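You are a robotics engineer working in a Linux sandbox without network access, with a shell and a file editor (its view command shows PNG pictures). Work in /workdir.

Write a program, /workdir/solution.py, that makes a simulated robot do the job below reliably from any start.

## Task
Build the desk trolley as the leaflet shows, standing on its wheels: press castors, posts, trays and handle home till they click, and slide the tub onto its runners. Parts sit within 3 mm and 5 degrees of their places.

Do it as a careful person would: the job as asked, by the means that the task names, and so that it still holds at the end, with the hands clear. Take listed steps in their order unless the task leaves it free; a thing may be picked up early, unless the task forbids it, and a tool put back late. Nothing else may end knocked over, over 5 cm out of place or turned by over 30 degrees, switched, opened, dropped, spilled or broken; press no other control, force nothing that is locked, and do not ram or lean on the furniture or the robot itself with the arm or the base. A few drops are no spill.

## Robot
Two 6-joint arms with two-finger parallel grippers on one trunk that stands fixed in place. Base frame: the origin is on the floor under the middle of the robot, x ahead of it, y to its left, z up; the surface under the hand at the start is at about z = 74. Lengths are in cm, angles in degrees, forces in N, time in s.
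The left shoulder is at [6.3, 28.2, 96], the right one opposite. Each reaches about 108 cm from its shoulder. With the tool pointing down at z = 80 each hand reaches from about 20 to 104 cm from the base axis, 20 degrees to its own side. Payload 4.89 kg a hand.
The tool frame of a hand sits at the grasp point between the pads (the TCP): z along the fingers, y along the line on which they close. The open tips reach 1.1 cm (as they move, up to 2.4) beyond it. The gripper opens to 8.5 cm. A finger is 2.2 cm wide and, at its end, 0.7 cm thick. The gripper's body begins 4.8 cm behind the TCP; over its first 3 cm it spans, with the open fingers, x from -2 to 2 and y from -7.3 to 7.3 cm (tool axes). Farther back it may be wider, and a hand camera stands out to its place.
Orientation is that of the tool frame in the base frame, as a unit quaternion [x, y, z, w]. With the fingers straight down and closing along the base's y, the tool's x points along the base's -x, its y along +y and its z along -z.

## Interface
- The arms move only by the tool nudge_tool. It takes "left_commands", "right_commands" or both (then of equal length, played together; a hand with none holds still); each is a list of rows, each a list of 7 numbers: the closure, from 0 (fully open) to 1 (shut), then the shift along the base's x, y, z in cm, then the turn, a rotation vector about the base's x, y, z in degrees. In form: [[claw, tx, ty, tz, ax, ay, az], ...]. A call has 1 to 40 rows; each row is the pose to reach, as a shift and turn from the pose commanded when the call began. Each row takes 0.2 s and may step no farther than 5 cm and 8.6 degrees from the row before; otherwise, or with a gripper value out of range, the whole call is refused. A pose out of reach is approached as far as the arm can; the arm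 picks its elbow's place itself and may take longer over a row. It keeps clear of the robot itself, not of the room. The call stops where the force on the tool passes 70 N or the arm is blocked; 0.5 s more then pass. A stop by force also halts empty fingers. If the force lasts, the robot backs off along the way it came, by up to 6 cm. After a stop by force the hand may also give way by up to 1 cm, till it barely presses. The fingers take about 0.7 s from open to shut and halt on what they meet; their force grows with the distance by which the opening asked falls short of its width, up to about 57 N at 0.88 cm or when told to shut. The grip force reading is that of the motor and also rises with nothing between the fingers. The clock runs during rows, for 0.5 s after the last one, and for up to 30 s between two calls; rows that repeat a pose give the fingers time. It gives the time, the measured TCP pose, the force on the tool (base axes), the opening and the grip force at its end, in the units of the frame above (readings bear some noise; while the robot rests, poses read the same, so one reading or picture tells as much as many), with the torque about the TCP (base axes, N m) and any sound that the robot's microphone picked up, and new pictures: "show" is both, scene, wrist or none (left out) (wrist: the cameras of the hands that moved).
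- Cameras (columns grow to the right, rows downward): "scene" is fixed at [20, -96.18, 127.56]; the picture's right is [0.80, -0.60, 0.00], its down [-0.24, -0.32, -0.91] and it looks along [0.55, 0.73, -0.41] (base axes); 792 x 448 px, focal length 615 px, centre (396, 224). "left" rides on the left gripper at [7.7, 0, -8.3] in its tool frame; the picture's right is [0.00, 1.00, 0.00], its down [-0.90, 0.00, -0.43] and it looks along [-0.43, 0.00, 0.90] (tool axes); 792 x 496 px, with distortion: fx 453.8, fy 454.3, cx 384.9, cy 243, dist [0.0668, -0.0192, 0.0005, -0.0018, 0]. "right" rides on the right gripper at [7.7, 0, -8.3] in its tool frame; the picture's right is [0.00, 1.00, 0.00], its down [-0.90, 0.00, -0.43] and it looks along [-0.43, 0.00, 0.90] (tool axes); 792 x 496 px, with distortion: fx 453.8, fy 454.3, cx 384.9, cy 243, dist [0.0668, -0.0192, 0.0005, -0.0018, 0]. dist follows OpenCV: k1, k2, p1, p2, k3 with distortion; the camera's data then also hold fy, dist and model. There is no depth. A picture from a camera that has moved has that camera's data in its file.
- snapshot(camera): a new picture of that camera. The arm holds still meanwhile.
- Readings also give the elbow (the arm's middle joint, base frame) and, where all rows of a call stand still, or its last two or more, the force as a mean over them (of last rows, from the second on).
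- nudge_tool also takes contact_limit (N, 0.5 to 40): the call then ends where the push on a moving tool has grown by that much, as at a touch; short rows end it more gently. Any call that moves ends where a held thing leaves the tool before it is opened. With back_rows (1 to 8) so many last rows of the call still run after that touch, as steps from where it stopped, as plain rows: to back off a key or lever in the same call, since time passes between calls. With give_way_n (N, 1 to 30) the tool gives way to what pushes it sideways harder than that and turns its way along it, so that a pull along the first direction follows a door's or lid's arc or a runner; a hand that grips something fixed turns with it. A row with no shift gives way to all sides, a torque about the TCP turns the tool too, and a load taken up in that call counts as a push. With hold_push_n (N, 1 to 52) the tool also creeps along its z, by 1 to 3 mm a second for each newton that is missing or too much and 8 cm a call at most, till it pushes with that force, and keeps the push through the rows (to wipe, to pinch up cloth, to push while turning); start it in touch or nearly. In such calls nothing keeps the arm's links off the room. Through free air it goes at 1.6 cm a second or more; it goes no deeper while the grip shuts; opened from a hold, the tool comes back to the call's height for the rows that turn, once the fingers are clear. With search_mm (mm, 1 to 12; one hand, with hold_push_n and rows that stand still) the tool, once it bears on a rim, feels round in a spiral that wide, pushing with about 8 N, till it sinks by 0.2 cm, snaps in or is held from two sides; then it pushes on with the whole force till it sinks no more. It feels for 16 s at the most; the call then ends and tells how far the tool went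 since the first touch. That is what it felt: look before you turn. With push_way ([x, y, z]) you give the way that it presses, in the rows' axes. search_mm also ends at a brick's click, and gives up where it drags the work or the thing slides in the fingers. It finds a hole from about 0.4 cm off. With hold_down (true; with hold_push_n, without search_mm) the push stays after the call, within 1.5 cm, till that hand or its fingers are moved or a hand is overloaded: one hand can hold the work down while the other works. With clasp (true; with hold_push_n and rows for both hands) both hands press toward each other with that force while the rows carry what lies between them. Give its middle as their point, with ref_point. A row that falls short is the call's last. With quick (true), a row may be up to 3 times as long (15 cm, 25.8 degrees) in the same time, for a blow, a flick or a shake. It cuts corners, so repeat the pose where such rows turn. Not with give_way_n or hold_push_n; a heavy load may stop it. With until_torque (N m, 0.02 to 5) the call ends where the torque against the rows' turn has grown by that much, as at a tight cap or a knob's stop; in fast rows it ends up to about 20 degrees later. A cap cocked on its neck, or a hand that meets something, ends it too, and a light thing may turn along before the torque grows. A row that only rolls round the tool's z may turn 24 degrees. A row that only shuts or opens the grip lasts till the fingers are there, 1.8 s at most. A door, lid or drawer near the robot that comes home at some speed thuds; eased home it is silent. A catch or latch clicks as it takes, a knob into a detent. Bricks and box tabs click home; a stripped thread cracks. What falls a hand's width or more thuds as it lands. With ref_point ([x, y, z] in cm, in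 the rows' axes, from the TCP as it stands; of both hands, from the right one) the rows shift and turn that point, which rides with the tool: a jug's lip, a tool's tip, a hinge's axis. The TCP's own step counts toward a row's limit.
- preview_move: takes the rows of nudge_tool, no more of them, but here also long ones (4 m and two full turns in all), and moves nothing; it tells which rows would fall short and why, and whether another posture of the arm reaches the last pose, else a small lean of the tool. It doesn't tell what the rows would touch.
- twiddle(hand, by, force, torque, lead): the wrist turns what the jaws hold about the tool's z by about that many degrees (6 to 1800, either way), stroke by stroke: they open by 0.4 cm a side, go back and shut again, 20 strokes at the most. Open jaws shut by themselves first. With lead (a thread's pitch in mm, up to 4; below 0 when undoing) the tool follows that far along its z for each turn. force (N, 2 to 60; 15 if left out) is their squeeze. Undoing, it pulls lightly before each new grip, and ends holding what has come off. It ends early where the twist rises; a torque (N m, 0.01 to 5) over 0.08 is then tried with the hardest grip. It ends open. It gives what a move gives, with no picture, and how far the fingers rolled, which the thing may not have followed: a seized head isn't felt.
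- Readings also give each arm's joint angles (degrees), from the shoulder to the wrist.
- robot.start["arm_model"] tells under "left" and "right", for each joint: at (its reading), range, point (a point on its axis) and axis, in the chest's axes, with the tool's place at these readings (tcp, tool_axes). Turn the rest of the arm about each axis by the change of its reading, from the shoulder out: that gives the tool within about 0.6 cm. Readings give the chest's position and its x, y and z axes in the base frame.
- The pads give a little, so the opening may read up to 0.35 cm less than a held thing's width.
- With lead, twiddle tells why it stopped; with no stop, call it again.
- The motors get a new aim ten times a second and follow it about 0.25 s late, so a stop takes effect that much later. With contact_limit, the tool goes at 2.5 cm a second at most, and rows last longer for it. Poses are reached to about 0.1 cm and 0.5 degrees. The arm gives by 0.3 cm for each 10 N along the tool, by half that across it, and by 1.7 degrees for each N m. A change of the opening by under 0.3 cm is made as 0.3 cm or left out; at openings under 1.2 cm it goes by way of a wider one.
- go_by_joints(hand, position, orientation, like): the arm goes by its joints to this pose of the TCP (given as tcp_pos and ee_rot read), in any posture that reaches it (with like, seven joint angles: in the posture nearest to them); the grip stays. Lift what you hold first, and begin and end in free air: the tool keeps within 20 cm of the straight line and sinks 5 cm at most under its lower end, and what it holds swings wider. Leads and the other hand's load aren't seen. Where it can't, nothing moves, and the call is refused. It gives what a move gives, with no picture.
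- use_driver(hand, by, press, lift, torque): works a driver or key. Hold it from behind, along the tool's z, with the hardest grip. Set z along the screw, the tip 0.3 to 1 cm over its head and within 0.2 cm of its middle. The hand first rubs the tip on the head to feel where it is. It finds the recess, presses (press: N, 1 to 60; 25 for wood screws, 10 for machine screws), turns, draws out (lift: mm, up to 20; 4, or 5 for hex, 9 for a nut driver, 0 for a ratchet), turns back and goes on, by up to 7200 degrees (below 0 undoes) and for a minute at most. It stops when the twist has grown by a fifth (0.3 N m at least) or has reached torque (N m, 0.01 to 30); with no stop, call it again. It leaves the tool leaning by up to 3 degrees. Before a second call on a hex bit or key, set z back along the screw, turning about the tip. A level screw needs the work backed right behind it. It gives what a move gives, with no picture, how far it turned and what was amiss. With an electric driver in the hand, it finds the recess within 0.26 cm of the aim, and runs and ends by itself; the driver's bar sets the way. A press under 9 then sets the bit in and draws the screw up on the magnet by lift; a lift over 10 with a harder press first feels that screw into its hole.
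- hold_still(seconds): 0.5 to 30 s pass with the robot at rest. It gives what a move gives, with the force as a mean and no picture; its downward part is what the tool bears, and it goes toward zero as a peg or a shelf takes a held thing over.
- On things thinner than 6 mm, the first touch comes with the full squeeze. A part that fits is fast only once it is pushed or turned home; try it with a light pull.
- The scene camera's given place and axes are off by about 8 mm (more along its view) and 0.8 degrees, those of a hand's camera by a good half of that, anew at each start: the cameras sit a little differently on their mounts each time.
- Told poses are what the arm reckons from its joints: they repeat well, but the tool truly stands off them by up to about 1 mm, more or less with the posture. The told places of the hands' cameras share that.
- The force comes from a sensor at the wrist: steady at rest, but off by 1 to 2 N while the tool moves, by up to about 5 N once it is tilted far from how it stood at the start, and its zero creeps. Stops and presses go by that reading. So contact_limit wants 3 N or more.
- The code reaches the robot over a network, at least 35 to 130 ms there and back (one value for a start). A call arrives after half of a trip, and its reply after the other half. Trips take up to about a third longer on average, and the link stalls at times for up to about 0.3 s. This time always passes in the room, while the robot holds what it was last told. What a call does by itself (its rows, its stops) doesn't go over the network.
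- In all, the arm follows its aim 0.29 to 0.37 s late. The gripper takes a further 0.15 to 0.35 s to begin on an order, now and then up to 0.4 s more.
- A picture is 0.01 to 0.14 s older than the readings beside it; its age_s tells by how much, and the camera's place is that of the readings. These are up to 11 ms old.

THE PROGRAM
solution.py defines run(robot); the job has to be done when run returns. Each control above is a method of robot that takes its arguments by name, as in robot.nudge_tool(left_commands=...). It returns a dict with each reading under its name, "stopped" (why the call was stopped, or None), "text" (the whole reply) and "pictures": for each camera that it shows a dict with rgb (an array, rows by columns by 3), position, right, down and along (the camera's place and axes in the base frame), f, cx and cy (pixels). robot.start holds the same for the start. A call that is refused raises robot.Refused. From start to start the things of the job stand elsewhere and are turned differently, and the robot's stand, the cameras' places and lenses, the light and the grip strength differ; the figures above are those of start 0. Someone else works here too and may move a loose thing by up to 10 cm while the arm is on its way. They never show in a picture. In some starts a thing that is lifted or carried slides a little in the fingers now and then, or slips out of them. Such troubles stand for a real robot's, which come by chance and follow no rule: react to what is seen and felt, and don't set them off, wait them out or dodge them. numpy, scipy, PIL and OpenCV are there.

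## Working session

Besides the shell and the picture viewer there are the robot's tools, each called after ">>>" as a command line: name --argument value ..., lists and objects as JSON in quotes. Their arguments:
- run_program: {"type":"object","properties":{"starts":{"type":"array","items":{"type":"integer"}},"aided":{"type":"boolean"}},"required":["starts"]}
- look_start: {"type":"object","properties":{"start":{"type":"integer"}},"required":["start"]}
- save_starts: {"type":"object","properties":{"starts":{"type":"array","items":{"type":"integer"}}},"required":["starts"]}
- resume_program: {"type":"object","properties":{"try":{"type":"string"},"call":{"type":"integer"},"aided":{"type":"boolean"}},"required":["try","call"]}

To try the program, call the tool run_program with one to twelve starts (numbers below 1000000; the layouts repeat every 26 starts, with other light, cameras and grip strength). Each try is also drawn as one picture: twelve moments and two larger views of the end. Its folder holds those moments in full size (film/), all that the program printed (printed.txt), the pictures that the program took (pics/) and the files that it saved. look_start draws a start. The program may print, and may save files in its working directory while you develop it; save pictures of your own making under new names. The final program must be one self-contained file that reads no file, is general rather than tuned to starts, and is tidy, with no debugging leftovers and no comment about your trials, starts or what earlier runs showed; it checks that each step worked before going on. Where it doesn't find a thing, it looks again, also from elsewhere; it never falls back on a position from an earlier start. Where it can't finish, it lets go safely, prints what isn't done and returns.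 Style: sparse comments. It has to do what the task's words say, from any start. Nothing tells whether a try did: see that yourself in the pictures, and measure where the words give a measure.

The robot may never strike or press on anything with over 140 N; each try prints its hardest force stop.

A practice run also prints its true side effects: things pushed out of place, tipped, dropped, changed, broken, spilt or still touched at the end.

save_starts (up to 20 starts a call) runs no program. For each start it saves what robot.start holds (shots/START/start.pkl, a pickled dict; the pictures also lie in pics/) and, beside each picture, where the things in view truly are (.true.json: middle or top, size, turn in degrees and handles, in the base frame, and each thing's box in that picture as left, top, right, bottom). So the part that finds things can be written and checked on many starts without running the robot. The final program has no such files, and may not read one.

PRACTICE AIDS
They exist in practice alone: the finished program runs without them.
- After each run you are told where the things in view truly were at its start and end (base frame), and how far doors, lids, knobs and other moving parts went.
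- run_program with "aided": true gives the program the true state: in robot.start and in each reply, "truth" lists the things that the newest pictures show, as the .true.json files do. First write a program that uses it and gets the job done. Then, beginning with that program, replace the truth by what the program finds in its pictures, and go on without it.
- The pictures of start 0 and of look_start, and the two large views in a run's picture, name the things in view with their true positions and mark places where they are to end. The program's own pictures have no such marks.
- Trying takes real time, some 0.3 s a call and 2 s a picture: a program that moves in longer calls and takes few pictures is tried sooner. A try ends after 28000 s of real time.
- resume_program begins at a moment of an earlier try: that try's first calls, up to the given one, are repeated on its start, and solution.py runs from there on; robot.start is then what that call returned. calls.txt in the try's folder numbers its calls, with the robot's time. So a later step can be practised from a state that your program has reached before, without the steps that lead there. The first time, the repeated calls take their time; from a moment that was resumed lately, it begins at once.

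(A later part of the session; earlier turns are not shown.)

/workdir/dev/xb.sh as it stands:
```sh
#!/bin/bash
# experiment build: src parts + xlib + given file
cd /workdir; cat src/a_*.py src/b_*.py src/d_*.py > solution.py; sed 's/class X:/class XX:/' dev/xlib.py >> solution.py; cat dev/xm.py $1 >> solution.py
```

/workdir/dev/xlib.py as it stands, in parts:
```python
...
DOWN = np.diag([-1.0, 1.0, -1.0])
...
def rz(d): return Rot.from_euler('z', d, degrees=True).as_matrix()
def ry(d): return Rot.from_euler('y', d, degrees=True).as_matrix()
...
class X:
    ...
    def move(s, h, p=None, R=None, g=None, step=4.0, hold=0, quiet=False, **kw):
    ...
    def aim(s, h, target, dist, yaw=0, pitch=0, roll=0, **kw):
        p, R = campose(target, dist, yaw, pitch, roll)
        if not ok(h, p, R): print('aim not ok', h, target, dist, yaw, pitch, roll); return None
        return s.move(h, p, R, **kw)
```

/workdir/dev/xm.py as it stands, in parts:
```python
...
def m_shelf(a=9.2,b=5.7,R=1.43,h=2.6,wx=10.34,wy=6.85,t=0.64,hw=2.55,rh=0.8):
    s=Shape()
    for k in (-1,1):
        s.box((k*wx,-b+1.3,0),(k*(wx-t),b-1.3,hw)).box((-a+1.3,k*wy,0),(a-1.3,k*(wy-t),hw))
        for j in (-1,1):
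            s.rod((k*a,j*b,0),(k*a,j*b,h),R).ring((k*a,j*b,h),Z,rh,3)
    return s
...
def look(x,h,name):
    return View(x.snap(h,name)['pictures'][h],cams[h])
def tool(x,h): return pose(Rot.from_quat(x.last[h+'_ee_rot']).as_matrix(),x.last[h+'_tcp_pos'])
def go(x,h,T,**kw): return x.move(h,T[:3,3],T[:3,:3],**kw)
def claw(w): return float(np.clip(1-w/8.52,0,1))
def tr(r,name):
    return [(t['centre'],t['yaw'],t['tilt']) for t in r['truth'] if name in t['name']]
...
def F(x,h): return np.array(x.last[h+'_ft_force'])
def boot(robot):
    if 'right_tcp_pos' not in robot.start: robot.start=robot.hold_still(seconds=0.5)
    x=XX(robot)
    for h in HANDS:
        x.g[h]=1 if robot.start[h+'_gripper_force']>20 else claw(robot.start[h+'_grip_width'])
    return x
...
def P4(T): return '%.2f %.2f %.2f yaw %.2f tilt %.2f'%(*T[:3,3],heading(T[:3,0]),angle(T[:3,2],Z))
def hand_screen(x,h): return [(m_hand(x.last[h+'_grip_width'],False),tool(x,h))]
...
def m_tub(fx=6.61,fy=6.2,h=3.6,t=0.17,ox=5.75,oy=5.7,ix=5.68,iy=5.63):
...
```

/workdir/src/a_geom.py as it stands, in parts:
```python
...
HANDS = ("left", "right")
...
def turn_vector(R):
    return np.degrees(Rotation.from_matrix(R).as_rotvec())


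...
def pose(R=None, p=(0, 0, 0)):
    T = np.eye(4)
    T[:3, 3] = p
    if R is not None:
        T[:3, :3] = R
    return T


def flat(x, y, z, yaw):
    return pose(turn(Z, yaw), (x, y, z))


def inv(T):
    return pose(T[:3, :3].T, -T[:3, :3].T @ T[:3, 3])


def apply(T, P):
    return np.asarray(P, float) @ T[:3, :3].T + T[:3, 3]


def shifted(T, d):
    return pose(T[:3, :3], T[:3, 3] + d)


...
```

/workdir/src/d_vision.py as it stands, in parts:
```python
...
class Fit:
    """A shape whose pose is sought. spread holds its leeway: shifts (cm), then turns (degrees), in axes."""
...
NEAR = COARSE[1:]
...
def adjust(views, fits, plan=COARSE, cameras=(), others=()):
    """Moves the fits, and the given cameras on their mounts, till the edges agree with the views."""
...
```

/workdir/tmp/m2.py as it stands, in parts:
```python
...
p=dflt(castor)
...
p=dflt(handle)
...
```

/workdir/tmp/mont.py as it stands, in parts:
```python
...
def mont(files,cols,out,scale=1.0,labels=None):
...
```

```bash
cd /workdir && cat dev/e7.py dev/e8.py dev/e9.py dev/e12.py dev/e17.py dev/e18.py; cat tmp/dv.py tmp/m3.py tmp/m4.py tmp/m5.py tmp/cal1.py tmp/truth.py tmp/mont.py
```

```text
def run(robot):
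    x=boot(robot); h='right'
    B=np.array([81.45,-11.48])
    c,yaw=[65.45,-22.8,74.7],-5; d,psi=(-5.7,-9.2),-135
    ax=apply(CT(c,yaw),AX); G=pose(rz(yaw)@DOWN,ax+[0,0.15,1.5])
    go(x,h,shifted(G,[0,0,6]),g=claw(3.4)); look(x,h,'c4')
    go(x,h,G,step=2,hold=1,contact_limit=6); x.move(h,g=1,hold=5); print('grip',x.last[h+'_grip_width']); go(x,h,shifted(G,[0,0,12]))
    hole=np.array([B[0]+d[0],B[1]+d[1],77.92]); R=rz(psi)@DOWN; u=rz(psi)@[1,0,0]; o3=-1.5*R[:,2]
    x.move(h,hole+[0,0,10]+o3,R)
    for du,dz in ((-.15,0.4),(-.15,-0.2),(.885,-0.4),(.885,-1.0),(.885,-1.7),(.885,-2.3),(.885,-2.9)):
        x.move(h,hole+u*du+[0,0,3.44+dz]+o3,R,hold=1); print(dz,F(x,h),heard(x))
        if heard(x): break
    x.move(h,tool(x,h)[:3,3]); x.move(h,g=claw(4.5),hold=4); x.move(h,x.p[h]+[0,0,10])
    x.move(h,[62,-11,100],DOWN); v=look(x,h,'edge')
    col=v.label[:,385]; rows=np.nonzero(col==BLUE)[0]; print('edge',v.on_plane([(385,rows.min())],74))
    x.move(h,[81.45,-11.5,90],rz(90)@DOWN,g=claw(6),hold=3)
    tip=2.35-5.7*(1-np.sqrt(1-((3-0.55)/5.7)**2))
    x.move(h,[81.45,-11.5,76.6+tip+1],hold=1); f0=F(x,h)
    x.move(h,[81.45,-11.5,76.6+tip-0.4],hold=1); print(F(x,h)-f0,tool(x,h)[:3,3])
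    x.move(h,x.p[h]+[-12,0,0],step=1,hold=1); print(F(x,h)-f0,tool(x,h)[:3,3],tr(robot.snapshot(camera='scene'),'base'))
def show(robot,tag):
    r=robot.snapshot(camera='scene'); print(tag,tr(r,'base'),[t for t in tr(r,'post') if t[0][2]>81],[t for t in tr(r,'shelf') if t[0][2]>77])
    cv2.imwrite(tag+'.png',r['pictures']['scene']['rgb'][...,::-1]); return r
def run(robot):
    x=boot(robot); h='right'
    x.move(h,x.p[h]+[-7.3,0,-0.45],step=1,hold=1); x.move(h,x.p[h]+[0,0,14]); x.move(h,[55,-40,100],DOWN); h='left'; r=show(robot,'dragged')
    b=np.array(tr(r,'base')[0][0]); wall=b[0]-6.85
    R0=ry(-90)@DOWN@rz(90); R1=ry(-90)@DOWN@rz(-90)
    print(ik(h,[wall,b[1],75.3],R0),ik(h,[wall,b[1],75.3],R1))
    x.move(h,[52,b[1],98],R0,g=claw(5)); x.move(h,[49,b[1],90]); x.move(h,[50,b[1],75.3]); x.move(h,[wall+0.3,b[1],75.3],step=2,hold=1,contact_limit=6); f0=F(x,h); look(x,h,'f_at')
    x.move(h,g=1,hold=6); print('clamp',x.last[h+'_grip_width'],F(x,h)-f0); show(robot,'clamped')
    if not 2.2<x.last[h+'_grip_width']<2.9: return
    x.move(h,x.p[h]+[-2,0,18]); print('lift',F(x,h)-f0); show(robot,'lifted'); look(x,h,'f_lift')
    x.move(h,R=ry(-90)@DOWN); show(robot,'half'); x.move(h,R=R1); show(robot,'rolled'); look(x,h,'f_rolled')
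    x.move(h,[65,b[1],84],hold=1); f0=F(x,h); show(robot,'over')
    for z in (81.2,80.9,80.6,80.4,80.2):
        x.move(h,[65,b[1],z],hold=1); print(z,F(x,h)-f0,tool(x,h)[:3,3],x.last[h+'_torque'])
    x.move(h,[65,b[1],80.45],hold=1); show(robot,'down')
    x.move(h,g=claw(4),hold=5); show(robot,'free'); x.move(h,x.p[h]+[-8,0,0]); show(robot,'away'); robot.hold_still(seconds=3); show(robot,'later')
    x.move(h,x.p[h]+[-4,0,18]); x.move(h,[52,20,102],DOWN)
def run(robot):
    x=boot(robot); h='left'
    S=flat(71.5,-11.2,79.1,91)
    x.aim(h,[71.5,-11.2,80],30,-35,25); S=see_tray(x,h,S,'b0')
    posts=[(63.65,18.3),(69.05,18.1),(63.85,23.3),(69.25,23.1)]
    for n,(p,c) in enumerate(zip(posts,[(-9.2,-5.7),(-9.2,5.7),(9.2,-5.7),(9.2,5.7)])):
        R=put_post(x,h,np.array([*p,84.3]),S,c,'q%d'%n)
        S2=see_tray(x,h,S,'q%d'%n)
        hole=apply(S,(c[0],c[1],2.6)); f0=F(x,h)
        press(x,h,pose(R,hole+[0,0,8.5]),(0.3,0.9,1.3,1.8,2.2,2.6,3.0,3.4),f0)
        x.move(h,tool(x,h)[:3,3]); x.move(h,g=claw(4),hold=4); x.move(h,x.p[h]+[0,0,5]); x.aim(h,[71.5,-11.2,80],34,-35,25)
        S=see_tray(x,h,S,'b%d'%(n+1)); show(robot,'s%d'%n)
def run(robot):
    x=boot(robot); h='left'
    S=flat(71.9,-11.8,89.2,91)
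    x.move(h,x.p[h]+[0,0,8],g=0)
    x.aim(h,[71.5,-11.2,90],28,-35,35); S=see_tray(x,h,S,'b0',spread=(.5,.5,.001,.01,.01,3))
    posts=[(64.1,28.3),(69.5,28.1),(64.3,33.3),(69.7,33.1)]
    for n,(p,c) in enumerate(zip(posts,[(-9.2,-5.7),(-9.2,5.7),(9.2,-5.7),(9.2,5.7)])):
        x.move(h,[62,10,108])
        R=put_post(x,h,np.array([*p,84.3]),S,c,'q%d'%n,lean=35)
        S2=see_tray(x,h,S,'q%d'%n,spread=(.5,.5,.001,.01,.01,3))
        hole=apply(S,(c[0],c[1],2.6)); f0=F(x,h)
        press(x,h,pose(R,hole+[0,0,8.5]),(0.3,0.9,1.3,1.8,2.2,2.6,3.0,3.4),f0)
        x.move(h,tool(x,h)[:3,3]); x.move(h,g=claw(4),hold=4); x.move(h,x.p[h]+[0,0,5]); x.aim(h,[71.5,-11.2,90],32,-35,35)
        S=see_tray(x,h,S,'b%d'%(n+1),spread=(.5,.5,.001,.01,.01,3))
    show(robot,'s')
    x.move(h,[55,30,108],DOWN)
    h='right'
    H=flat(93.85,-50.8,75.1,162)
    G=pose(rz(-18)@DOWN,apply(H,(3,6.53,3.1)))
    go(x,h,shifted(G,[0,0,10]),g=claw(3)); H=see_tray(x,h,H,'t0',spread=(.5,.5,.001,.01,.01,3))
    G=pose(H[:3,:3]@rz(180)@DOWN,apply(H,(3,6.53,3.1)))
    go(x,h,G,step=2,hold=1); x.move(h,g=1,hold=5); print(x.last[h+'_grip_width']); held=inv(tool(x,h))@H
    go(x,h,shifted(G,[-15,5,32]))
    H2=see_tray(x,h,tool(x,h)@held,'t1',spread=(.2,.2,.2,1,1,1),plan=FINE); print((inv(held)@inv(tool(x,h))@H2)[:3])
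    goal=S@flat(0,0,11.1,180); print(P4(goal),ok(h,(goal@inv(held))[:3,3]+[0,0,4],(goal@inv(held))[:3,:3]))
    go(x,h,shifted(goal,[0,0,4])@inv(held)); go(x,h,shifted(goal,[0,0,1])@inv(held),hold=1); f0=F(x,h); look(x,h,'t2'); show(robot,'tp0')
    for dz in (0,0.3,0.6,0.9,1.2,1.5):
        T=shifted(goal,[0,0,-dz])@inv(held); go(x,h,T,hold=1); f=F(x,h)-f0
        print(dz,tool(x,h)[:3,3]-(goal@inv(held))[:3,3],f,heard(x))
        if f[2]>8: break
    x.move(h,tool(x,h)[:3,3]); x.move(h,g=claw(3),hold=4); x.move(h,x.p[h]+[0,0,5]); x.move(h,g=1,hold=4)
    R=rz(25)@ry(-10)@DOWN; T=pose(R,apply(goal,(0,0,-0.9+0.55))-R[:,2]*2.35)
    go(x,h,shifted(T,[0,0,5])); go(x,h,shifted(T,[0,0,1]),hold=1); f0=F(x,h)
    press(x,h,T,(0,0.6,1.2,1.6,2.0,2.4,2.8,3.2,3.5,3.8),f0,limit=57)
    go(x,h,shifted(T,[-3,-3,6])); show(robot,'tp1')
def run(robot):
    x=boot(robot); h='right'; o='left'
    S=flat(71.5,-11.9,99.33,-89)
    x.aim(o,[71,-12,100],28,-40,45); S=see_tray(x,o,S,'b0',spread=(.5,.5,.001,.01,.01,3))
    R=S[:3,:3]@rz(90)@ry(-10)@DOWN; K=pose(R,apply(S,(-10.02,0,1.4))-R[:,2]*1.7)
    go(x,o,shifted(K,[0,0,6]),g=claw(3)); go(x,o,K,step=2,hold=1,contact_limit=5); x.move(o,g=1,hold=5); print(x.last[o+'_grip_width'],F(x,o))
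    H=S@pose(None,(9.2,0,2.7)); bar=apply(H,(2.37,0,4.71))
    R=S[:3,:3]@rz(90)@ry(-10)@DOWN; G=pose(R,bar-R[:,2]*1.0)
    go(x,h,shifted(G,[0,0,4]),g=claw(3.4)); go(x,h,G,step=2,hold=1,contact_limit=5); f0=F(x,h); g0=F(x,o); x.move(h,g=1,hold=5); print('w',x.last[h+'_grip_width'],F(x,h)-f0)
    u=S[:3,0]; k0=tool(x,o)[:3,3]; p0=tool(x,h)[:3,3]; lat=0; fz=0
    for dz in (0.3,0.6,0.9,1.2,1.5,1.8,2.1,2.4,2.7,3.0):
        lat=0.3*dz
        go(x,h,shifted(G,np.array([0,0,-dz])-u*lat),hold=1); f=F(x,h)-f0; s=heard(x)
        r=robot.snapshot(camera='scene') if dz in (.9,1.5,2.1,2.7) or s else dict(truth=[])
        print(dz,tool(x,h)[:3,3]-p0,tool(x,o)[:3,3]-k0,f,F(x,o)-g0,s,tr(r,'base'),tr(r,'handle'))
        if f[2]>45 or s: break
    go(x,h,G); x.move(h,g=claw(3.4),hold=4); go(x,h,shifted(G,[0,0,6])); x.move(o,g=claw(3),hold=4); go(x,o,shifted(K,[0,0,6])); x.move(o,[55,25,110],DOWN); r=robot.snapshot(camera='scene'); print(tr(r,'top'),tr(r,'handle'))
def run(robot):
    x=boot(robot); h='right'; o='left'
    S=flat(71.5,-11.8,99.33,-89)
    x.move(h,[60,-35,112],DOWN)
    U=flat(68.12,-46.72,74,-90.6)
    G=pose(U[:3,:3]@rz(180)@DOWN,apply(U,(0,-5.87,3.6+0.5)))
    go(x,h,shifted(G,[0,0,10]),g=claw(3)); go(x,h,G,step=2,hold=1,contact_limit=6); f0=F(x,h); x.move(h,g=1,hold=5); print('tub',x.last[h+'_grip_width'],F(x,h)-f0)
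    held=inv(tool(x,h))@U
    go(x,h,shifted(G,[0,0,10])); go(x,h,shifted(G,[-14,0,22]))
    def at(y,dz=0): return S@pose(None,(0,y,-0.375-3.6+dz))
    go(x,h,at(-16)@inv(held),hold=1)
    v=look(x,h,'u_own'); v.screens=hand_screen(x,h); f=adjust([v],[Fit(m_tub(),tool(x,h)@held,[.2,.2,.2,3,3,2],pivot=(0,-6,3.6))],NEAR); print('own',turn_vector((inv(held)@inv(tool(x,h))@f.T)[:3,:3]),apply(f.T,(0,6.2,3.6))-apply(at(-16),(0,6.2,3.6)),f.score,f.error)
    x.aim(o,apply(S,(0,-9,-1)),28,-65,65); v=look(x,o,'u_side'); v.screens=hand_screen(x,h)+hand_screen(x,o)
    f=Fit(m_tub(),tool(x,h)@held,[.2,.2,.2,3,3,2],pivot=(0,-6,3.6)); g=Fit(m_shelf(),S,[.3,.3,.001,.01,.01,2]); adjust([v],[f,g],NEAR)
    print('other',turn_vector((inv(held)@inv(tool(x,h))@f.T)[:3,:3]),apply(f.T,(0,6.2,3.6))-apply(at(-16),(0,6.2,3.6)),f.score,f.error,P4(g.T),g.score)
    print(tr(robot.snapshot(camera='scene'),'tub'),apply(f.T,(0,0,1.8)))
    held=inv(tool(x,h))@f.T; S=g.T
    go(x,h,at(-13.5)@inv(held),hold=1); f0=F(x,h); look(x,o,'u_mouth')
    for y in (-12.5,-11.5,-9,-5.5):
        go(x,h,at(y)@inv(held),hold=1,step=1,contact_limit=5); print(y,F(x,h)-f0)
    go(x,h,at(-5.5,-0.35)@inv(held),hold=1); print(F(x,h)-f0); look(x,o,'u_half')
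    x.move(h,g=claw(1.8),hold=4); x.move(h,x.p[h]+[0,0,7]); r=robot.snapshot(camera='scene'); print(tr(r,'tub'),tr(r,'top'))
    R=S[:3,:3]@rz(90)@ry(-50)@DOWN
    def tip(y): return pose(R,apply(S,(0,y-5.7,-0.75-1.6))+R[:,0]*1.1-R[:,2]*2.25)
    go(x,h,shifted(tip(-9),[0,0,8]),g=claw(3)); go(x,h,tip(-7),hold=1); f0=F(x,h); look(x,h,'u_push0')
    for y in (-5,-3,-1,0):
        go(x,h,tip(y),step=0.5,hold=1,contact_limit=6); r=robot.snapshot(camera='scene'); print(y,F(x,h)-f0,tr(r,'tub'),tr(r,'top'))
    go(x,h,tip(-4)); look(x,h,'u_end'); look(x,o,'u_end2'); go(x,h,shifted(tip(-8),[0,0,8]))
import sys,pickle,glob,json,os
sys.path.insert(0,'/workdir/tmp')
from mont import mont
def load_src(names,g):
    for n in names:
        f=glob.glob(f'/workdir/src/{n}_*.py')[0]
        exec(compile(open(f).read(),f,'exec'),g)
import numpy as np, cv2
np.set_printoptions(precision=3,suppress=True,linewidth=160)
def overlay(v,items,k=1,step=0.15,around=None,size=120,flip=False,color=(0,0,255)):
    im=cv2.resize(np.clip(v.image[...,::-1]*1.15,0,255).astype(np.uint8),None,fx=k,fy=k,interpolation=cv2.INTER_CUBIC)
    for sh,T in items:
        Ti=np.linalg.inv(T)
        P,_,_=sh.edges(Ti[:3,:3]@v.eye+Ti[:3,3],step)
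        for u in v.project(P@T[:3,:3].T+T[:3,3]):
            x,y=int(round((u[0]+.5)*k-.5)),int(round((u[1]+.5)*k-.5))
            if 0<=x<im.shape[1] and 0<=y<im.shape[0]: im[y:y+1+(k>2),x:x+1+(k>2)]=color
    if around is not None:
        c=v.project(np.array([around],float))[0]*k
        im=cv2.getRectSubPix(im,(int(size*k),int(size*k)),(round(c[0])-.5,round(c[1])-.5))
    return im[::-1,::-1].copy() if flip else im
PAL=np.array([(0,128,0),(255,120,0),(150,255,255),(0,80,200),(0,0,0),(200,200,200)],np.uint8)
def fit_dims(G,make,p0,views,Ts,its=6,reach=2,fixed=(),others=()):
    """fit shape parameters by finite differences of edge positions"""
    p=dict(p0); keys=[k for k in p if k not in fixed]
    for it in range(its):
        JJ=[];rr=[];ww=[]
        sh=make(**p)
        alt=[make(**{**p,k:p[k]+0.01}) for k in keys]
        from scipy.spatial import cKDTree
        for v in views:
          for T in Ts:
            P,n,t,w,s=G['match_edges'](v,sh,T,reach,None,others)
            if len(P)==0: continue
            uv=v.project(G['apply'](T,P)); miss=t-(uv*n).sum(1)
            eye=G['apply'](G['inv'](T),v.eye); J=[]
            for a in alt:
                P2,al,_=a.edges(eye,0.03)
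                d,i=cKDTree(P2).query(P)
                Q=P2[i]+al[i]*((P-P2[i])*al[i]).sum(1)[:,None]
                j=((v.project(G['apply'](T,Q))-uv)*n).sum(1)/0.01
                J.append(np.where(d<0.04,j,0))
            JJ.append(np.array(J).T); rr.append(miss); ww.append(w*s/(1+(miss/(reach/2.5))**2)**2)
        J,r,w=np.vstack(JJ),np.concatenate(rr),np.concatenate(ww)
        x=np.linalg.solve(J.T@(J*w[:,None])+np.eye(len(keys))*300,J.T@(w*r))
        for k,d in zip(keys,x): p[k]+=d
    return p
from dv import *
load_src('abd',globals())
from scipy.spatial.transform import Rotation as Rot
exec(open('../dev/xm.py').read())
def L(n,run):
    d=pickle.load(open(f'/workdir/runs/{run}/{n}.pkl','rb')); v=View(d['pic'],cams[d['cam']]); v.last=d['last']; v.truth=d.get('truth'); return v
def TT(v,h): return pose(Rot.from_quat(v.last[h+'_ee_rot']).as_matrix(),v.last[h+'_tcp_pos'])
if __name__=='__main__':
  ims=[]
  for n in ('g_side0','g_front0','g_front2','g_front5'):
    v=L(n,'006_start0'); T=TT(v,'right'); v.image*=1.8
    ims.append(overlay(v,[(m_hand(v.last['right_grip_width']),T)],1.5,0.1,apply(T,(0,0,-7)),330,True))
  for n in ('g_own0','g_own2','g_own3','g_own5'):
    v=L(n,'006_start0'); T=TT(v,'right'); v.image*=1.8
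    ims.append(overlay(v,[(m_hand(v.last['right_grip_width']),T)],1,0.05)[250:,100:595])
  mont(ims,4,'a.png')
from m3 import *
import inspect
def dflt(f): return {k:v.default for k,v in inspect.signature(f).parameters.items()}
def top(a=9.2,b=5.7,R=1.43,h=2.6,wx=10.34,wy=6.85,rh=1.05,xo=7.1,xw=6.85,xi=6.0,zl=-0.85,zb=-1.1,ly=6.85):
    s=Shape().box((-wx,-b+1.3,0),(wx,b-1.3,h),0).box((-a+1.3,-wy,0),(a-1.3,wy,h),0)
    for k in (-1,1):
        for z in (0,h):
            s.line((k*wx,-b+1.5,z),(k*wx,b-1.5,z),.3); s.line((-a+1.5,k*wy,z),(a-1.5,k*wy,z),.3)
        for j in (-1,1):
            s.rod((k*a,j*b,0),(k*a,j*b,h),R).ring((k*a,j*b,0),Z,rh,3)
        s.box((k*xo,-ly,0),(k*xw,ly,zl)).box((k*xo,-ly,zl),(k*xi,ly,zb))
    return s
vs=[L('t_under%d'%i,'011_start0') for i in range(4)]
held=pickle.load(open('../runs/009_start0/held.pkl','rb'))
T=TT(vs[0],'right')@held
p=dflt(top); f=Fit(top(),T,[.5,.5,.5,2,2,2])
adjust(vs,[f],((8,False),(6,False))+FINE)
for it in range(6):
    adjust(vs,[f],FINE)
    p=fit_dims(globals(),top,p,vs,[f.T],2,(5,4,3,3,2,2)[it],fixed=('a','b','h'))
    f.shape=top(**p)
print({k:round(float(v),3) for k,v in p.items()},f.score); print(inv(T)@f.T)
ims=[overlay(v,[(f.shape,f.T)],5,0.1,apply(f.T,q),90,True) for v,q in ((vs[3],(6.6,-6.85,-.5)),(vs[2],(-6.6,-6.85,-.5)),(vs[1],(6.6,-6.85,-.5)),(vs[0],(-6.6,-6.85,-.5)))]
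def tub(fx=6.6,fy=6.2,h=3.6,t=0.25,ox=5.8,oy=5.9,ix=5.5,iy=5.6,bx=5.8,by=5.9):
    s=Shape()
    for k in (-1,1):
        s.box((k*fx,-fy,h-t),(k*ix,fy,h),0).box((-fx,k*fy,h-t),(fx,k*iy,h),0)
        s.box((k*ox,-oy,0),(k*ix,oy,h),0).box((-ox,k*oy,0),(ox,k*iy,h),0)
        for (x,y,z) in ((fx,fy,h),(fx,fy,h-t),(ix,iy,h),(bx,by,0)):
            s.line((k*x,-y,z),(k*x,y,z)); s.line((-x,k*y,z),(x,k*y,z))
        for j in (-1,1): s.line((k*bx,j*by,0),(k*ox,j*oy,h-t))
    return s
vs=[L('tub%d'%i,'005_start0') for i in range(4)]
p=dflt(tub); f=Fit(tub(),flat(68.2,-46.8,74,-91),[.5,.5,.1,.1,.1,2])
adjust(vs,[f],NEAR)
for it in range(6):
    adjust(vs,[f],FINE)
    p=fit_dims(globals(),tub,p,vs,[f.T],2,(6,5,4,3,2,2)[it])
    f.shape=tub(**p)
print({k:round(float(v),3) for k,v in p.items()},f.score); print(f.T)
ims+=[overlay(v,[(f.shape,f.T)],1.15,0.15,apply(f.T,(0,0,2)),390,True) for v in vs[:4]]
mont(ims,4,'a.png')
from m3 import *
import inspect
def dflt(f): return {k:v.default for k,v in inspect.signature(f).parameters.items()}
def handle(b=5.7,L=1.2,rp=0.78,rc=1.0,hc=1.1,r=0.8,z1=1.7,x2=1.7,z2=4.0,x3=2.2,z3=4.6,y3=5.3,x4=2.4,z4=4.8,y4=4.2):
    s=Shape()
    for k in (-1,1):
        s.rod((0,k*b,0),(0,k*b,hc),rc,caps=(1,.5)).rod((0,k*b,-L),(0,k*b,0),rp,caps=(1,0))
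        pts=[(0,k*b,hc),(0,k*b,z1),(x2,k*b,z2),(x3,k*y3,z3),(x4,k*y4,z4)]
        for a,c in zip(pts,pts[1:]): s.rod(a,c,r,caps=(0,0))
    s.rod((x4,-y4,z4),(x4,y4,z4),r,caps=(0,0))
    return s
held=pickle.load(open('../runs/024_start0/held.pkl','rb'))
vs=[L('h_side%d'%i,'024_start0') for i in range(5)]
# express all views in the right tool frame
for v in vs:
    T=TT(v,'right'); v.told=inv(T)@v.told; v.screens=[(m_hand(1.56),np.eye(4))]
p=dflt(handle); f=Fit(handle(),held,[.5,.5,.5,3,3,3])
adjust(vs,[f],((8,False),(6,False))+FINE)
for it in range(8):
    adjust(vs,[f],FINE)
    p=fit_dims(globals(),handle,p,vs,[f.T],2,(8,6,5,4,3,3,2,2)[it],fixed=('b',))
    f.shape=handle(**p)
print({k:round(float(v),3) for k,v in p.items()},f.score); print(inv(held)@f.T)
ims=[overlay(v,[(f.shape,f.T)],1.8,0.12,apply(f.T,(1,0,2)),340,True) for v in vs]+[cv2.imread('../runs/024_start0/h_own.png')[::-1,::-1][:,90:702]]
mont(ims,3,'a.png')
from dv import *
load_src('abd',globals())
def base(a=9.2,b=5.7,R=1.42,h=2.6,wx=10.35,wy=6.85,r=0.82,h2=3.9,rh=0.38):
    s=Shape().box((-wx,-b+1.3,0),(wx,b-1.3,h),0).box((-a+1.3,-wy,0),(a-1.3,wy,h),0)
    for k in (-1,1):
        for z in (0,h):
            s.line((k*wx,-b+1.5,z),(k*wx,b-1.5,z)); s.line((-a+1.5,k*wy,z),(a-1.5,k*wy,z))
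        for j in (-1,1):
            s.rod((k*a,j*b,0),(k*a,j*b,h),R).rod((k*a,j*b,h),(k*a,j*b,h2),r,caps=(0.3,1)).ring((k*a,j*b,h2),Z,rh,3)
    return s
def shelf(a=9.2,b=5.7,R=1.42,h=2.6,wx=10.35,wy=6.85,t=0.6,hw=2.55,rh=0.8):
    s=Shape()
    for k in (-1,1):
        s.box((k*wx,-b+1.3,0),(k*(wx-t),b-1.3,hw)).box((-a+1.3,k*wy,0),(a-1.3,k*(wy-t),hw))
        for j in (-1,1):
            s.rod((k*a,j*b,0),(k*a,j*b,h),R).ring((k*a,j*b,h),Z,rh,3)
    return s
cams={h:Camera() for h in HANDS}
def V(n,run='005_start0'):
    d=pickle.load(open(f'/workdir/runs/{run}/{n}.pkl','rb')); return View(d['pic'],cams[d.get('cam','right')])
if __name__=='__main__':
  out={}
  for h,mk,T0,names in (('right',base,flat(81.5,-11.5,74,-90),[f'cal_right{i}' for i in range(11)]),('left',shelf,flat(92.6,27,74,-26),[f'cal_left{i}' for i in range(12,21)])):
    vs=[V(n) for n in names]
    import inspect
    p={k:v.default for k,v in inspect.signature(mk).parameters.items()}
    f=Fit(mk(**p),T0,[1,1,.3,0.3,0.3,3]); m=Mount(cams[h])
    adjust(vs,[f],((25,True),)+COARSE,[m])
    for it in range(4):
        p=fit_dims(globals(),mk,p,vs,[f.T],2,3 if it<2 else 2,fixed=("a","b","h")); f.shape=mk(**p)
        adjust(vs,[f],FINE,[m])
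    print(h,{k:round(float(v),3) for k,v in p.items()},f.score,f.T[:3,3],turn_vector(f.T[:3,:3]),'cam',cams[h].error[:3,3],turn_vector(cams[h].error[:3,:3]))
    for v in vs:
        g=adjust([v],[Fit(f.shape,f.T,[1,1,1,1e-3,1e-3,3])],FINE); print('  ',g.T[:3,3]-f.T[:3,3],round(g.score,2))
    out[h]=cams[h].error
    mont([overlay(v,[(f.shape,f.T)],4,0.1,apply(f.T,(-9,-5.5,2.5)),110) for v in vs[:8]],4,f'{h}.png')
  pickle.dump(out,open('cal0.pkl','wb'))
  mont(['right.png','left.png'],1,'a.png',0.8)
import json,glob,pickle
def truth(s):
    T={}
    for f in glob.glob(f'/workdir/shots/{s}/pics/*.true.json'):
        for t in json.load(open(f))['things']:
            T[(t['name'],tuple(t['centre']))]=t
    return list(T.values())
if __name__=='__main__':
  for s in range(32):
    d=pickle.load(open(f'/workdir/shots/{s}/start.pkl','rb'))
    print('==',s,d['left_tcp_pos'],d['right_tcp_pos'],d['chest position'],d['chest axes'][0], d['pictures']['scene']['position'], d['pictures']['left']['f'])
    T=truth(s)
    o=''
    for n in ['base','shelf','top','tub','handle','castor']:
        for t in T:
            if n in t['name']: o+=f" {n}:{t['centre']},{t['yaw']:.0f},{t['tilt']};"
    print(o)
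    P=[t for t in T if 'post' in t['name']]
    if P: print('  posts',len(P),P[0]['centre'],P[0]['yaw'], set(t['name'] for t in T)-{'desk trolley base','desk trolley shelf','desk trolley top','small hanging tub','small push handle','small castor','short post'})
import sys,cv2,numpy as np
def mont(files,cols,out,scale=1.0,labels=None):
    ims=[cv2.imread(f) if isinstance(f,str) else f for f in files]
    h=max(i.shape[0] for i in ims);w=max(i.shape[1] for i in ims)
    rows=(len(ims)+cols-1)//cols
    M=np.zeros((rows*h,cols*w,3),np.uint8)
    for k,i in enumerate(ims):
        i=i.copy()
        if labels: cv2.putText(i,str(labels[k]),(5,25),0,0.8,(0,0,255),2)
        M[k//cols*h:k//cols*h+i.shape[0],k%cols*w:k%cols*w+i.shape[1]]=i
    if scale!=1: M=cv2.resize(M,None,fx=scale,fy=scale,interpolation=cv2.INTER_AREA if scale<1 else cv2.INTER_CUBIC)
    cv2.imwrite(out,M)
```

```bash
cd /workdir/tmp && python3 -c "
from mont import mont
import cv2
r='../runs/029_start0/'
ims=[cv2.imread(r+n+'.png')[::-1,::-1].copy() for n in ('u_side','u_mouth','u_half','u_push0','u_end','u_end2')]
mont(ims,3,'a.png',0.8,['side','mouth','half','push0','end','end2'])
"; ls ../runs/029_start0 ../runs/029_start0/film
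```

```text
../runs/029_start0:
calls.txt
film
film.png
pics
printed.txt
solution.py
u_end.pkl
u_end.png
u_end2.pkl
u_end2.png
u_half.pkl
u_half.png
u_mouth.pkl
u_mouth.png
u_own.pkl
u_own.png
u_push0.pkl
u_push0.png
u_side.pkl
u_side.png

../runs/029_start0/film:
00_601s.png
01_633s.png
02_637s.png
03_637s.png
04_659s.png
05_671s.png
06_679s.png
07_681s.png
08_683s.png
09_683s.png
10_684s.png
11_687s.png
```

View /workdir/start0/pics/000_scene.png

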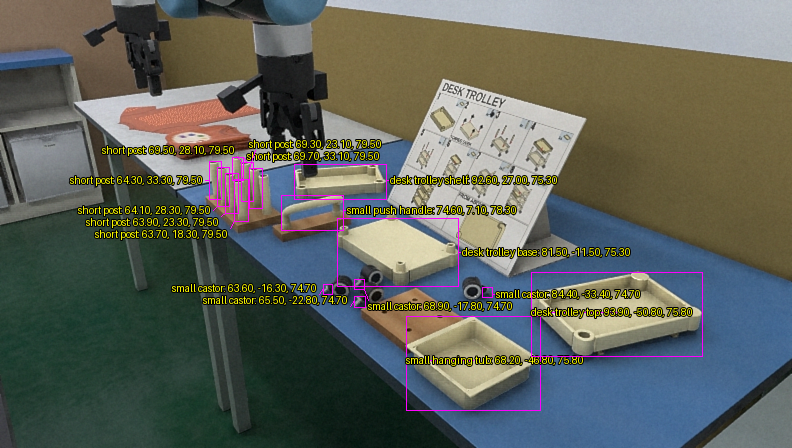

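View /workdir/tmp/a.png

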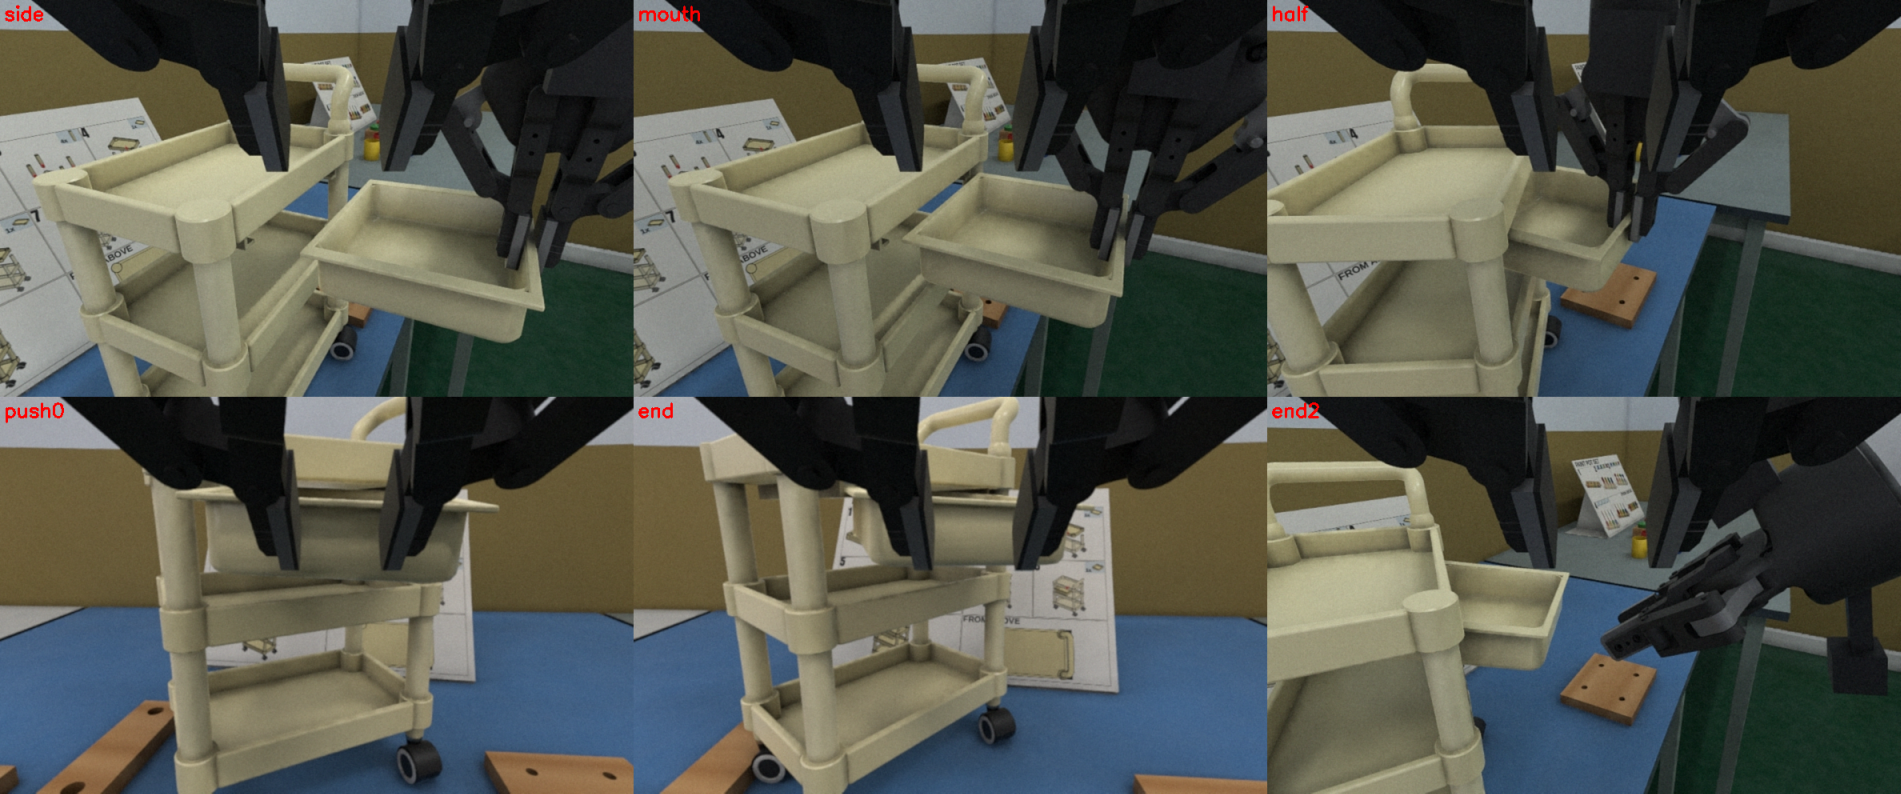

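```bash
cd /workdir && cat > dev/e19.py <<'EOF'
def run(robot):
    x=boot(robot); h='right'; o='left'
    S=flat(71.5,-11.8,99.33,-89)
    x.move(h,[60,-35,112],DOWN)
    U=flat(68.12,-46.72,74,-90.6)
    G=pose(U[:3,:3]@rz(180)@DOWN,apply(U,(0,-5.87,3.6+0.5)))
    go(x,h,shifted(G,[0,0,10]),g=claw(3)); go(x,h,G,step=2,hold=1,contact_limit=6); f0=F(x,h); x.move(h,g=1,hold=5); print('tub',x.last[h+'_grip_width'],F(x,h)-f0)
    held=inv(tool(x,h))@U
    go(x,h,shifted(G,[0,0,10])); go(x,h,shifted(G,[-14,0,22]))
    def at(y,dz=0): return S@pose(None,(0,y,-0.375-3.6+dz))
    go(x,h,at(-16)@inv(held),hold=1)
    x.aim(o,apply(S,(0,-9,-1)),28,-65,65); v=look(x,o,'u_side'); v.screens=hand_screen(x,h)+hand_screen(x,o)
    f=Fit(m_tub(),tool(x,h)@held,[.2,.2,.2,3,3,2],pivot=(0,-6,3.6)); g=Fit(m_shelf(),S,[.3,.3,.001,.01,.01,2]); adjust([v],[f,g],NEAR)
    print('other',turn_vector((inv(held)@inv(tool(x,h))@f.T)[:3,:3]),f.score,P4(g.T),g.score)
    held=inv(tool(x,h))@f.T; S=g.T
    R=S[:3,:3]@rz(90)@ry(-10)@DOWN; K=pose(R,apply(S,(-10.02,0,1.4))-R[:,2]*1.7)
    x.move(o,x.p[o]+[-3,3,6]); go(x,o,shifted(K,[0,0,6]),g=claw(3)); go(x,o,K,step=2,hold=1,contact_limit=5); x.move(o,g=1,hold=5); print(x.last[o+'_grip_width'],F(x,o))
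    go(x,h,at(-13.5)@inv(held),hold=1); f0=F(x,h); g0=F(x,o)
    vs=[look(x,k,'u_mouth_'+k) for k in HANDS]
    for v in vs: v.screens=hand_screen(x,h)+hand_screen(x,o)
    f=Fit(m_tub(),tool(x,h)@held,[.1,.1,.05,.3,.3,1],pivot=(0,-6,3.6)); g=Fit(m_shelf(),S,[.3,.3,.001,.01,.01,2]); adjust(vs,[f,g],NEAR)
    print(P4(f.T),f.score,P4(g.T),g.score); r=robot.snapshot(camera='scene'); print(tr(r,'tub'),tr(r,'top'))
    held=inv(tool(x,h))@f.T; S=g.T
    for y in (-13.2,-12.5,-12,-11.5,-9,-7,-5.3):
        go(x,h,at(y)@inv(held),hold=1,step=1,contact_limit=5); print(y,F(x,h)-f0,F(x,o)-g0)
    go(x,h,at(-5.3,-0.35)@inv(held),hold=1); print(F(x,h)-f0); look(x,o,'u_half'); r=robot.snapshot(camera='scene'); print(tr(r,'tub'),tr(r,'top'))
    x.move(h,g=claw(1.8),hold=4); x.move(h,x.p[h]+[0,0,5]); r=robot.snapshot(camera='scene'); print(tr(r,'tub'),tr(r,'top'))
    R=S[:3,:3]@rz(90)@ry(-40)@DOWN
    def tip(y): return pose(R,apply(S,(0,y-5.7,-0.75-1.8))+R[:,0]*1.1-R[:,2]*2.1)
    go(x,h,shifted(tip(-9),[0,0,8]),g=claw(4.5)); go(x,h,tip(-7),hold=1); f0=F(x,h); look(x,h,'u_push0')
    for y in (-5,-3,-1,0):
        go(x,h,tip(y),step=0.5,hold=1,contact_limit=6); r=robot.snapshot(camera='scene'); print(y,F(x,h)-f0,tr(r,'tub'),tr(r,'top'))
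    go(x,h,tip(-4)); look(x,h,'u_end'); go(x,h,shifted(tip(-8),[0,0,8]))
    x.move(o,g=claw(3),hold=4); go(x,o,shifted(K,[0,0,6]))
    x.move(o,[55,15,112]); x.aim(o,apply(S,(0,0,-2)),28,-50,75); look(x,o,'u_end2'); r=robot.snapshot(camera='scene'); print(tr(r,'tub'),tr(r,'top'))
EOF
dev/xb.sh dev/e19.py
```

```text
(no output)
```

>>> resume_program --try "028_start0" --call 467 --aided true

```text
start 0: the program ran to its end; ended at 707 s after 50 calls; force stops 0; side effects: none; picture: runs/030_start0/film.png
truly, at the start (base frame, cm): desk trolley base middle [81.5, -11.5, 75.3], turned -90.0 degrees; small hanging tub middle [68.2, -46.8, 75.8], turned -91.0 degrees; small castor middle [65.5, -22.8, 74.7], turned -5.0 degrees; small castor middle [68.9, -17.8, 74.7], turned -5.0 degrees; small castor middle [84.4, -33.4, 74.7], turned 143.0 degrees; small castor middle [63.6, -16.3, 74.7], turned -46.0 degrees; short post middle [64.3, 33.3, 79.5], turned -92.0 degrees; short post middle [64.1, 28.3, 79.5], turned -92.0 degrees; short post middle [63.9, 23.3, 79.5], turned -92.0 degrees; short post middle [63.7, 18.3, 79.5], turned -92.0 degrees; desk trolley shelf middle [92.6, 27.0, 75.3], turned -26.0 degrees; desk trolley top middle [93.9, -50.8, 75.8], turned 162.0 degrees; small push handle middle [74.6, 7.1, 78.3], turned -94.0 degrees; short post middle [69.7, 33.1, 79.5], turned -92.0 degrees; short post middle [69.5, 28.1, 79.5], turned -92.0 degrees; short post middle [69.3, 23.1, 79.5], turned -92.0 degrees
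truly, at the end (base frame, cm): desk trolley base middle [71.6, -11.8, 80.4], turned 91.0 degrees; small hanging tub middle [71.8, -11.8, 97.0], turned -89.0 degrees; short post middle [77.1, -2.5, 95.5], turned -82.0 degrees; short post middle [77.4, -20.9, 95.5], turned -86.0 degrees; short post middle [77.1, -2.5, 85.4], turned -77.0 degrees; short post middle [77.4, -20.9, 85.4], turned -86.0 degrees; desk trolley shelf middle [71.6, -11.8, 90.5], turned -89.0 degrees; desk trolley top middle [71.6, -11.8, 100.1], turned -89.0 degrees; small push handle middle [71.7, -22.2, 104.4], turned -89.0 degrees; short post middle [65.7, -2.7, 95.5], turned -83.0 degrees; short post middle [66.0, -21.1, 95.5], turned -92.0 degrees; short post middle [65.7, -2.7, 85.4], turned -82.0 degrees; short post middle [66.0, -21.1, 85.4], turned -92.0 degrees; small castor hood middle [65.4, -3.4, 76.2], turned to -105.6 degrees (shut 0.0, open 360.0); small castor wheel middle [65.4, -3.5, 75.5], turned to 41.0 degrees (shut 0.0, open 360.0); small castor hood middle [65.3, -21.2, 76.2], turned to 41.4 degrees (shut 0.0, open 360.0)
truly, parts that move: small castor hood turns from 0 (shut) to 360 (open) degrees: 36 at the start, -107.1 to 41.4 on the way, -105.6 at the end; small castor hood turns from 0 (shut) to 360 (open) degrees: 36 at the start, 36 to 36 on the way, 36 at the end; small castor hood turns from 0 (shut) to 360 (open) degrees: -109 at the start, -109 to -109 on the way, -109 at the end; small castor wheel turns from 0 (shut) to 360 (open) degrees: 21.2 at the start, 21.2 to 42.6 on the way, 41 at the end; small castor hood turns from 0 (shut) to 360 (open) degrees: -108.2 at the start, -108.2 to -105.6 on the way, -105.6 at the end; small castor hood turns from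 0 (shut) to 360 (open) degrees: 39.7 at the start, 39.7 to 41.4 on the way, 41.2 at the end; small castor wheel turns from 0 (shut) to 360 (open) degrees: 40 at the start, 40 to 40.3 on the way, 40 at the end; small castor wheel turns from 0 (shut) to 360 (open) degrees: 23.7 at the start, 23.7 to 23.8 on the way, 23.8 at the end
tub 0.65 [ 0.7 -1.1  1.6]
other [-2.71 -0.35 -0.36] 0.8198757458646619 71.57 -11.83 99.33 yaw -88.97 tilt 0.00 0.3831948240417665
0.65 [-0.3 -0.2  0.8]
58.00 -12.11 95.37 yaw -89.07 tilt 0.35 0.3692514911971459 71.61 -11.89 99.33 yaw -88.78 tilt 0.00 0.4073731952974183
[([58.1, -12.0, 97.2], -89.0, 1)] [([71.5, -11.8, 100.1], -89.0, 0)]
-13.2 [0.6 0.7 0. ] [ 0.1  0.  -0.1]
-12.5 [0.9 0.1 0. ] [0.1 0.1 0.2]
-12 [ 0.1  0.2 -0.9] [0.3 0.3 0.1]
-11.5 [0.9 0.9 0.3] [0.3 0.2 0.1]
-9 [0.7 0.1 0.3] [0.1 0.3 0. ]
-7 [ 0.6  0.3 -0.3] [0.  0.1 0. ]
-5.3 [ 1.2 -0.2  0. ] [0.  0.1 0.3]
[ 0.3 -0.2  3. ]
[([66.5, -12.0, 97.1], -89.0, 1)] [([71.5, -11.8, 100.1], -89.0, 0)]
[([66.4, -11.9, 97.0], -88.0, 0)] [([71.5, -11.8, 100.1], -89.0, 0)]
-5 [-1.3  0.1 -0.2] [([66.8, -12.0, 97.0], -89.0, 0)] [([71.5, -11.8, 100.1], -89.0, 0)]
-3 [-0.7  0.7 -0.2] [([68.8, -11.9, 97.0], -89.0, 0)] [([71.5, -11.8, 100.1], -89.0, 0)]
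-1 [-0.9 -0.6 -0.2] [([70.8, -11.8, 97.0], -89.0, 0)] [([71.5, -11.8, 100.1], -89.0, 0)]
0 [-0.4  0.6 -0.7] [([71.8, -11.8, 97.0], -89.0, 0)] [([71.5, -11.8, 100.1], -89.0, 0)]
[([71.8, -11.8, 97.0], -89.0, 0)] [([71.6, -11.8, 100.1], -89.0, 0)]
```

```bash
cd /workdir
python3 - <<'EOF'
import pickle
for s in range(0,32,3):
    d=pickle.load(open(f'/workdir/shots/{s}/start.pkl','rb'))
    print(s,d['left_tcp_pos'],d['right_tcp_pos'],d['left_ee_rot'],d['chest position'],d['chest axes'][0],d['left_grip_width'],round(d['pictures']['left']['f']),d['pictures']['left']['rgb'].shape)
print(list(d.keys()))
EOF
df -h /workdir /tmp | cat; du -sh runs; tail -5 runs/030_start0/calls.txt
```

```text
0 [52.28, 29.62, 103.23] [57.67, -19.64, 99.76] [0.0, 1.0, 0.0, 0.0] [0.01, 0.02, 96.01] [1.0, -0.0002, 0.0] 8.52 454 (496, 792, 3)
3 [51.13, 23.0, 107.18] [54.05, -14.89, 101.51] [-0.002, 1.0, 0.0, -0.001] [-0.02, -0.02, 95.99] [1.0, -0.0002, 0.0] 8.53 454 (496, 792, 3)
6 [50.67, 23.94, 106.57] [57.88, -17.69, 99.7] [0.0, 1.0, 0.0, 0.0] [0.02, -0.01, 96.0] [1.0, -0.0002, 0.0] 8.5 454 (496, 792, 3)
9 [51.06, 23.1, 103.35] [51.83, -21.42, 99.73] [0.0, 1.0, 0.0, 0.0] [-0.01, -0.01, 96.0] [1.0, -0.0002, 0.0] 8.53 454 (496, 792, 3)
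12 [68.44, 37.48, 105.47] [54.6, -12.7, 102.6] [0.0, 1.0, 0.0, 0.0] [0.01, -0.01, 95.98] [1.0, -0.0002, 0.0] 8.51 454 (496, 792, 3)
15 [65.08, 36.04, 104.59] [62.38, -28.94, 108.66] [0.001, 1.0, 0.0, 0.0] [0.01, 0.0, 96.01] [1.0, -0.0002, 0.0] 8.5 454 (496, 792, 3)
18 [65.2, 35.36, 100.99] [63.47, -19.09, 104.4] [0.0, 1.0, 0.0, 0.0] [0.01, -0.0, 96.0] [1.0, -0.0002, 0.0] 8.51 454 (496, 792, 3)
21 [52.24, 20.36, 108.86] [67.58, -38.33, 102.95] [0.0, 1.0, 0.0, 0.0] [0.0, 0.01, 95.99] [1.0, -0.0002, 0.0] 8.53 454 (496, 792, 3)
24 [54.19, 46.7, 100.94] [55.11, -10.32, 100.9] [0.0, 1.0, 0.0, 0.001] [0.0, 0.01, 96.01] [1.0, -0.0002, 0.0] 8.53 454 (496, 792, 3)
27 [57.09, 24.0, 101.84] [67.46, -34.3, 103.72] [0.0, 1.0, 0.0, 0.0] [0.01, 0.01, 95.99] [1.0, -0.0002, 0.0] 8.52 454 (496, 792, 3)
30 [49.67, 37.32, 108.66] [61.1, -10.45, 103.48] [0.0, 1.0, 0.0, 0.0] [0.01, 0.0, 96.02] [1.0, -0.0002, 0.0] 8.53 454 (496, 792, 3)
['stopped', 'text', 't', 'left_tcp_pos', 'left_ee_rot', 'left_ft_force', 'left_torque', 'left_grip_width', 'left_gripper_force', 'left_joint angles', 'left_elbow', 'right_tcp_pos', 'right_ee_rot', 'right_ft_force', 'right_torque', 'right_grip_width', 'right_gripper_force', 'right_joint angles', 'right_elbow', 'chest position', 'chest axes', 'pictures', 'arm_model']
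Filesystem      Size  Used Avail Use% Mounted on
/dev/vda        252G  2.2G   80G   3% /
/dev/vda        252G  2.2G   80G   3% /
579M	runs
513 702.2 s nudge_tool
514 704.1 s nudge_tool
515 706.8 s nudge_tool
516 706.8 s snapshot
517 707.0 s snapshot
```

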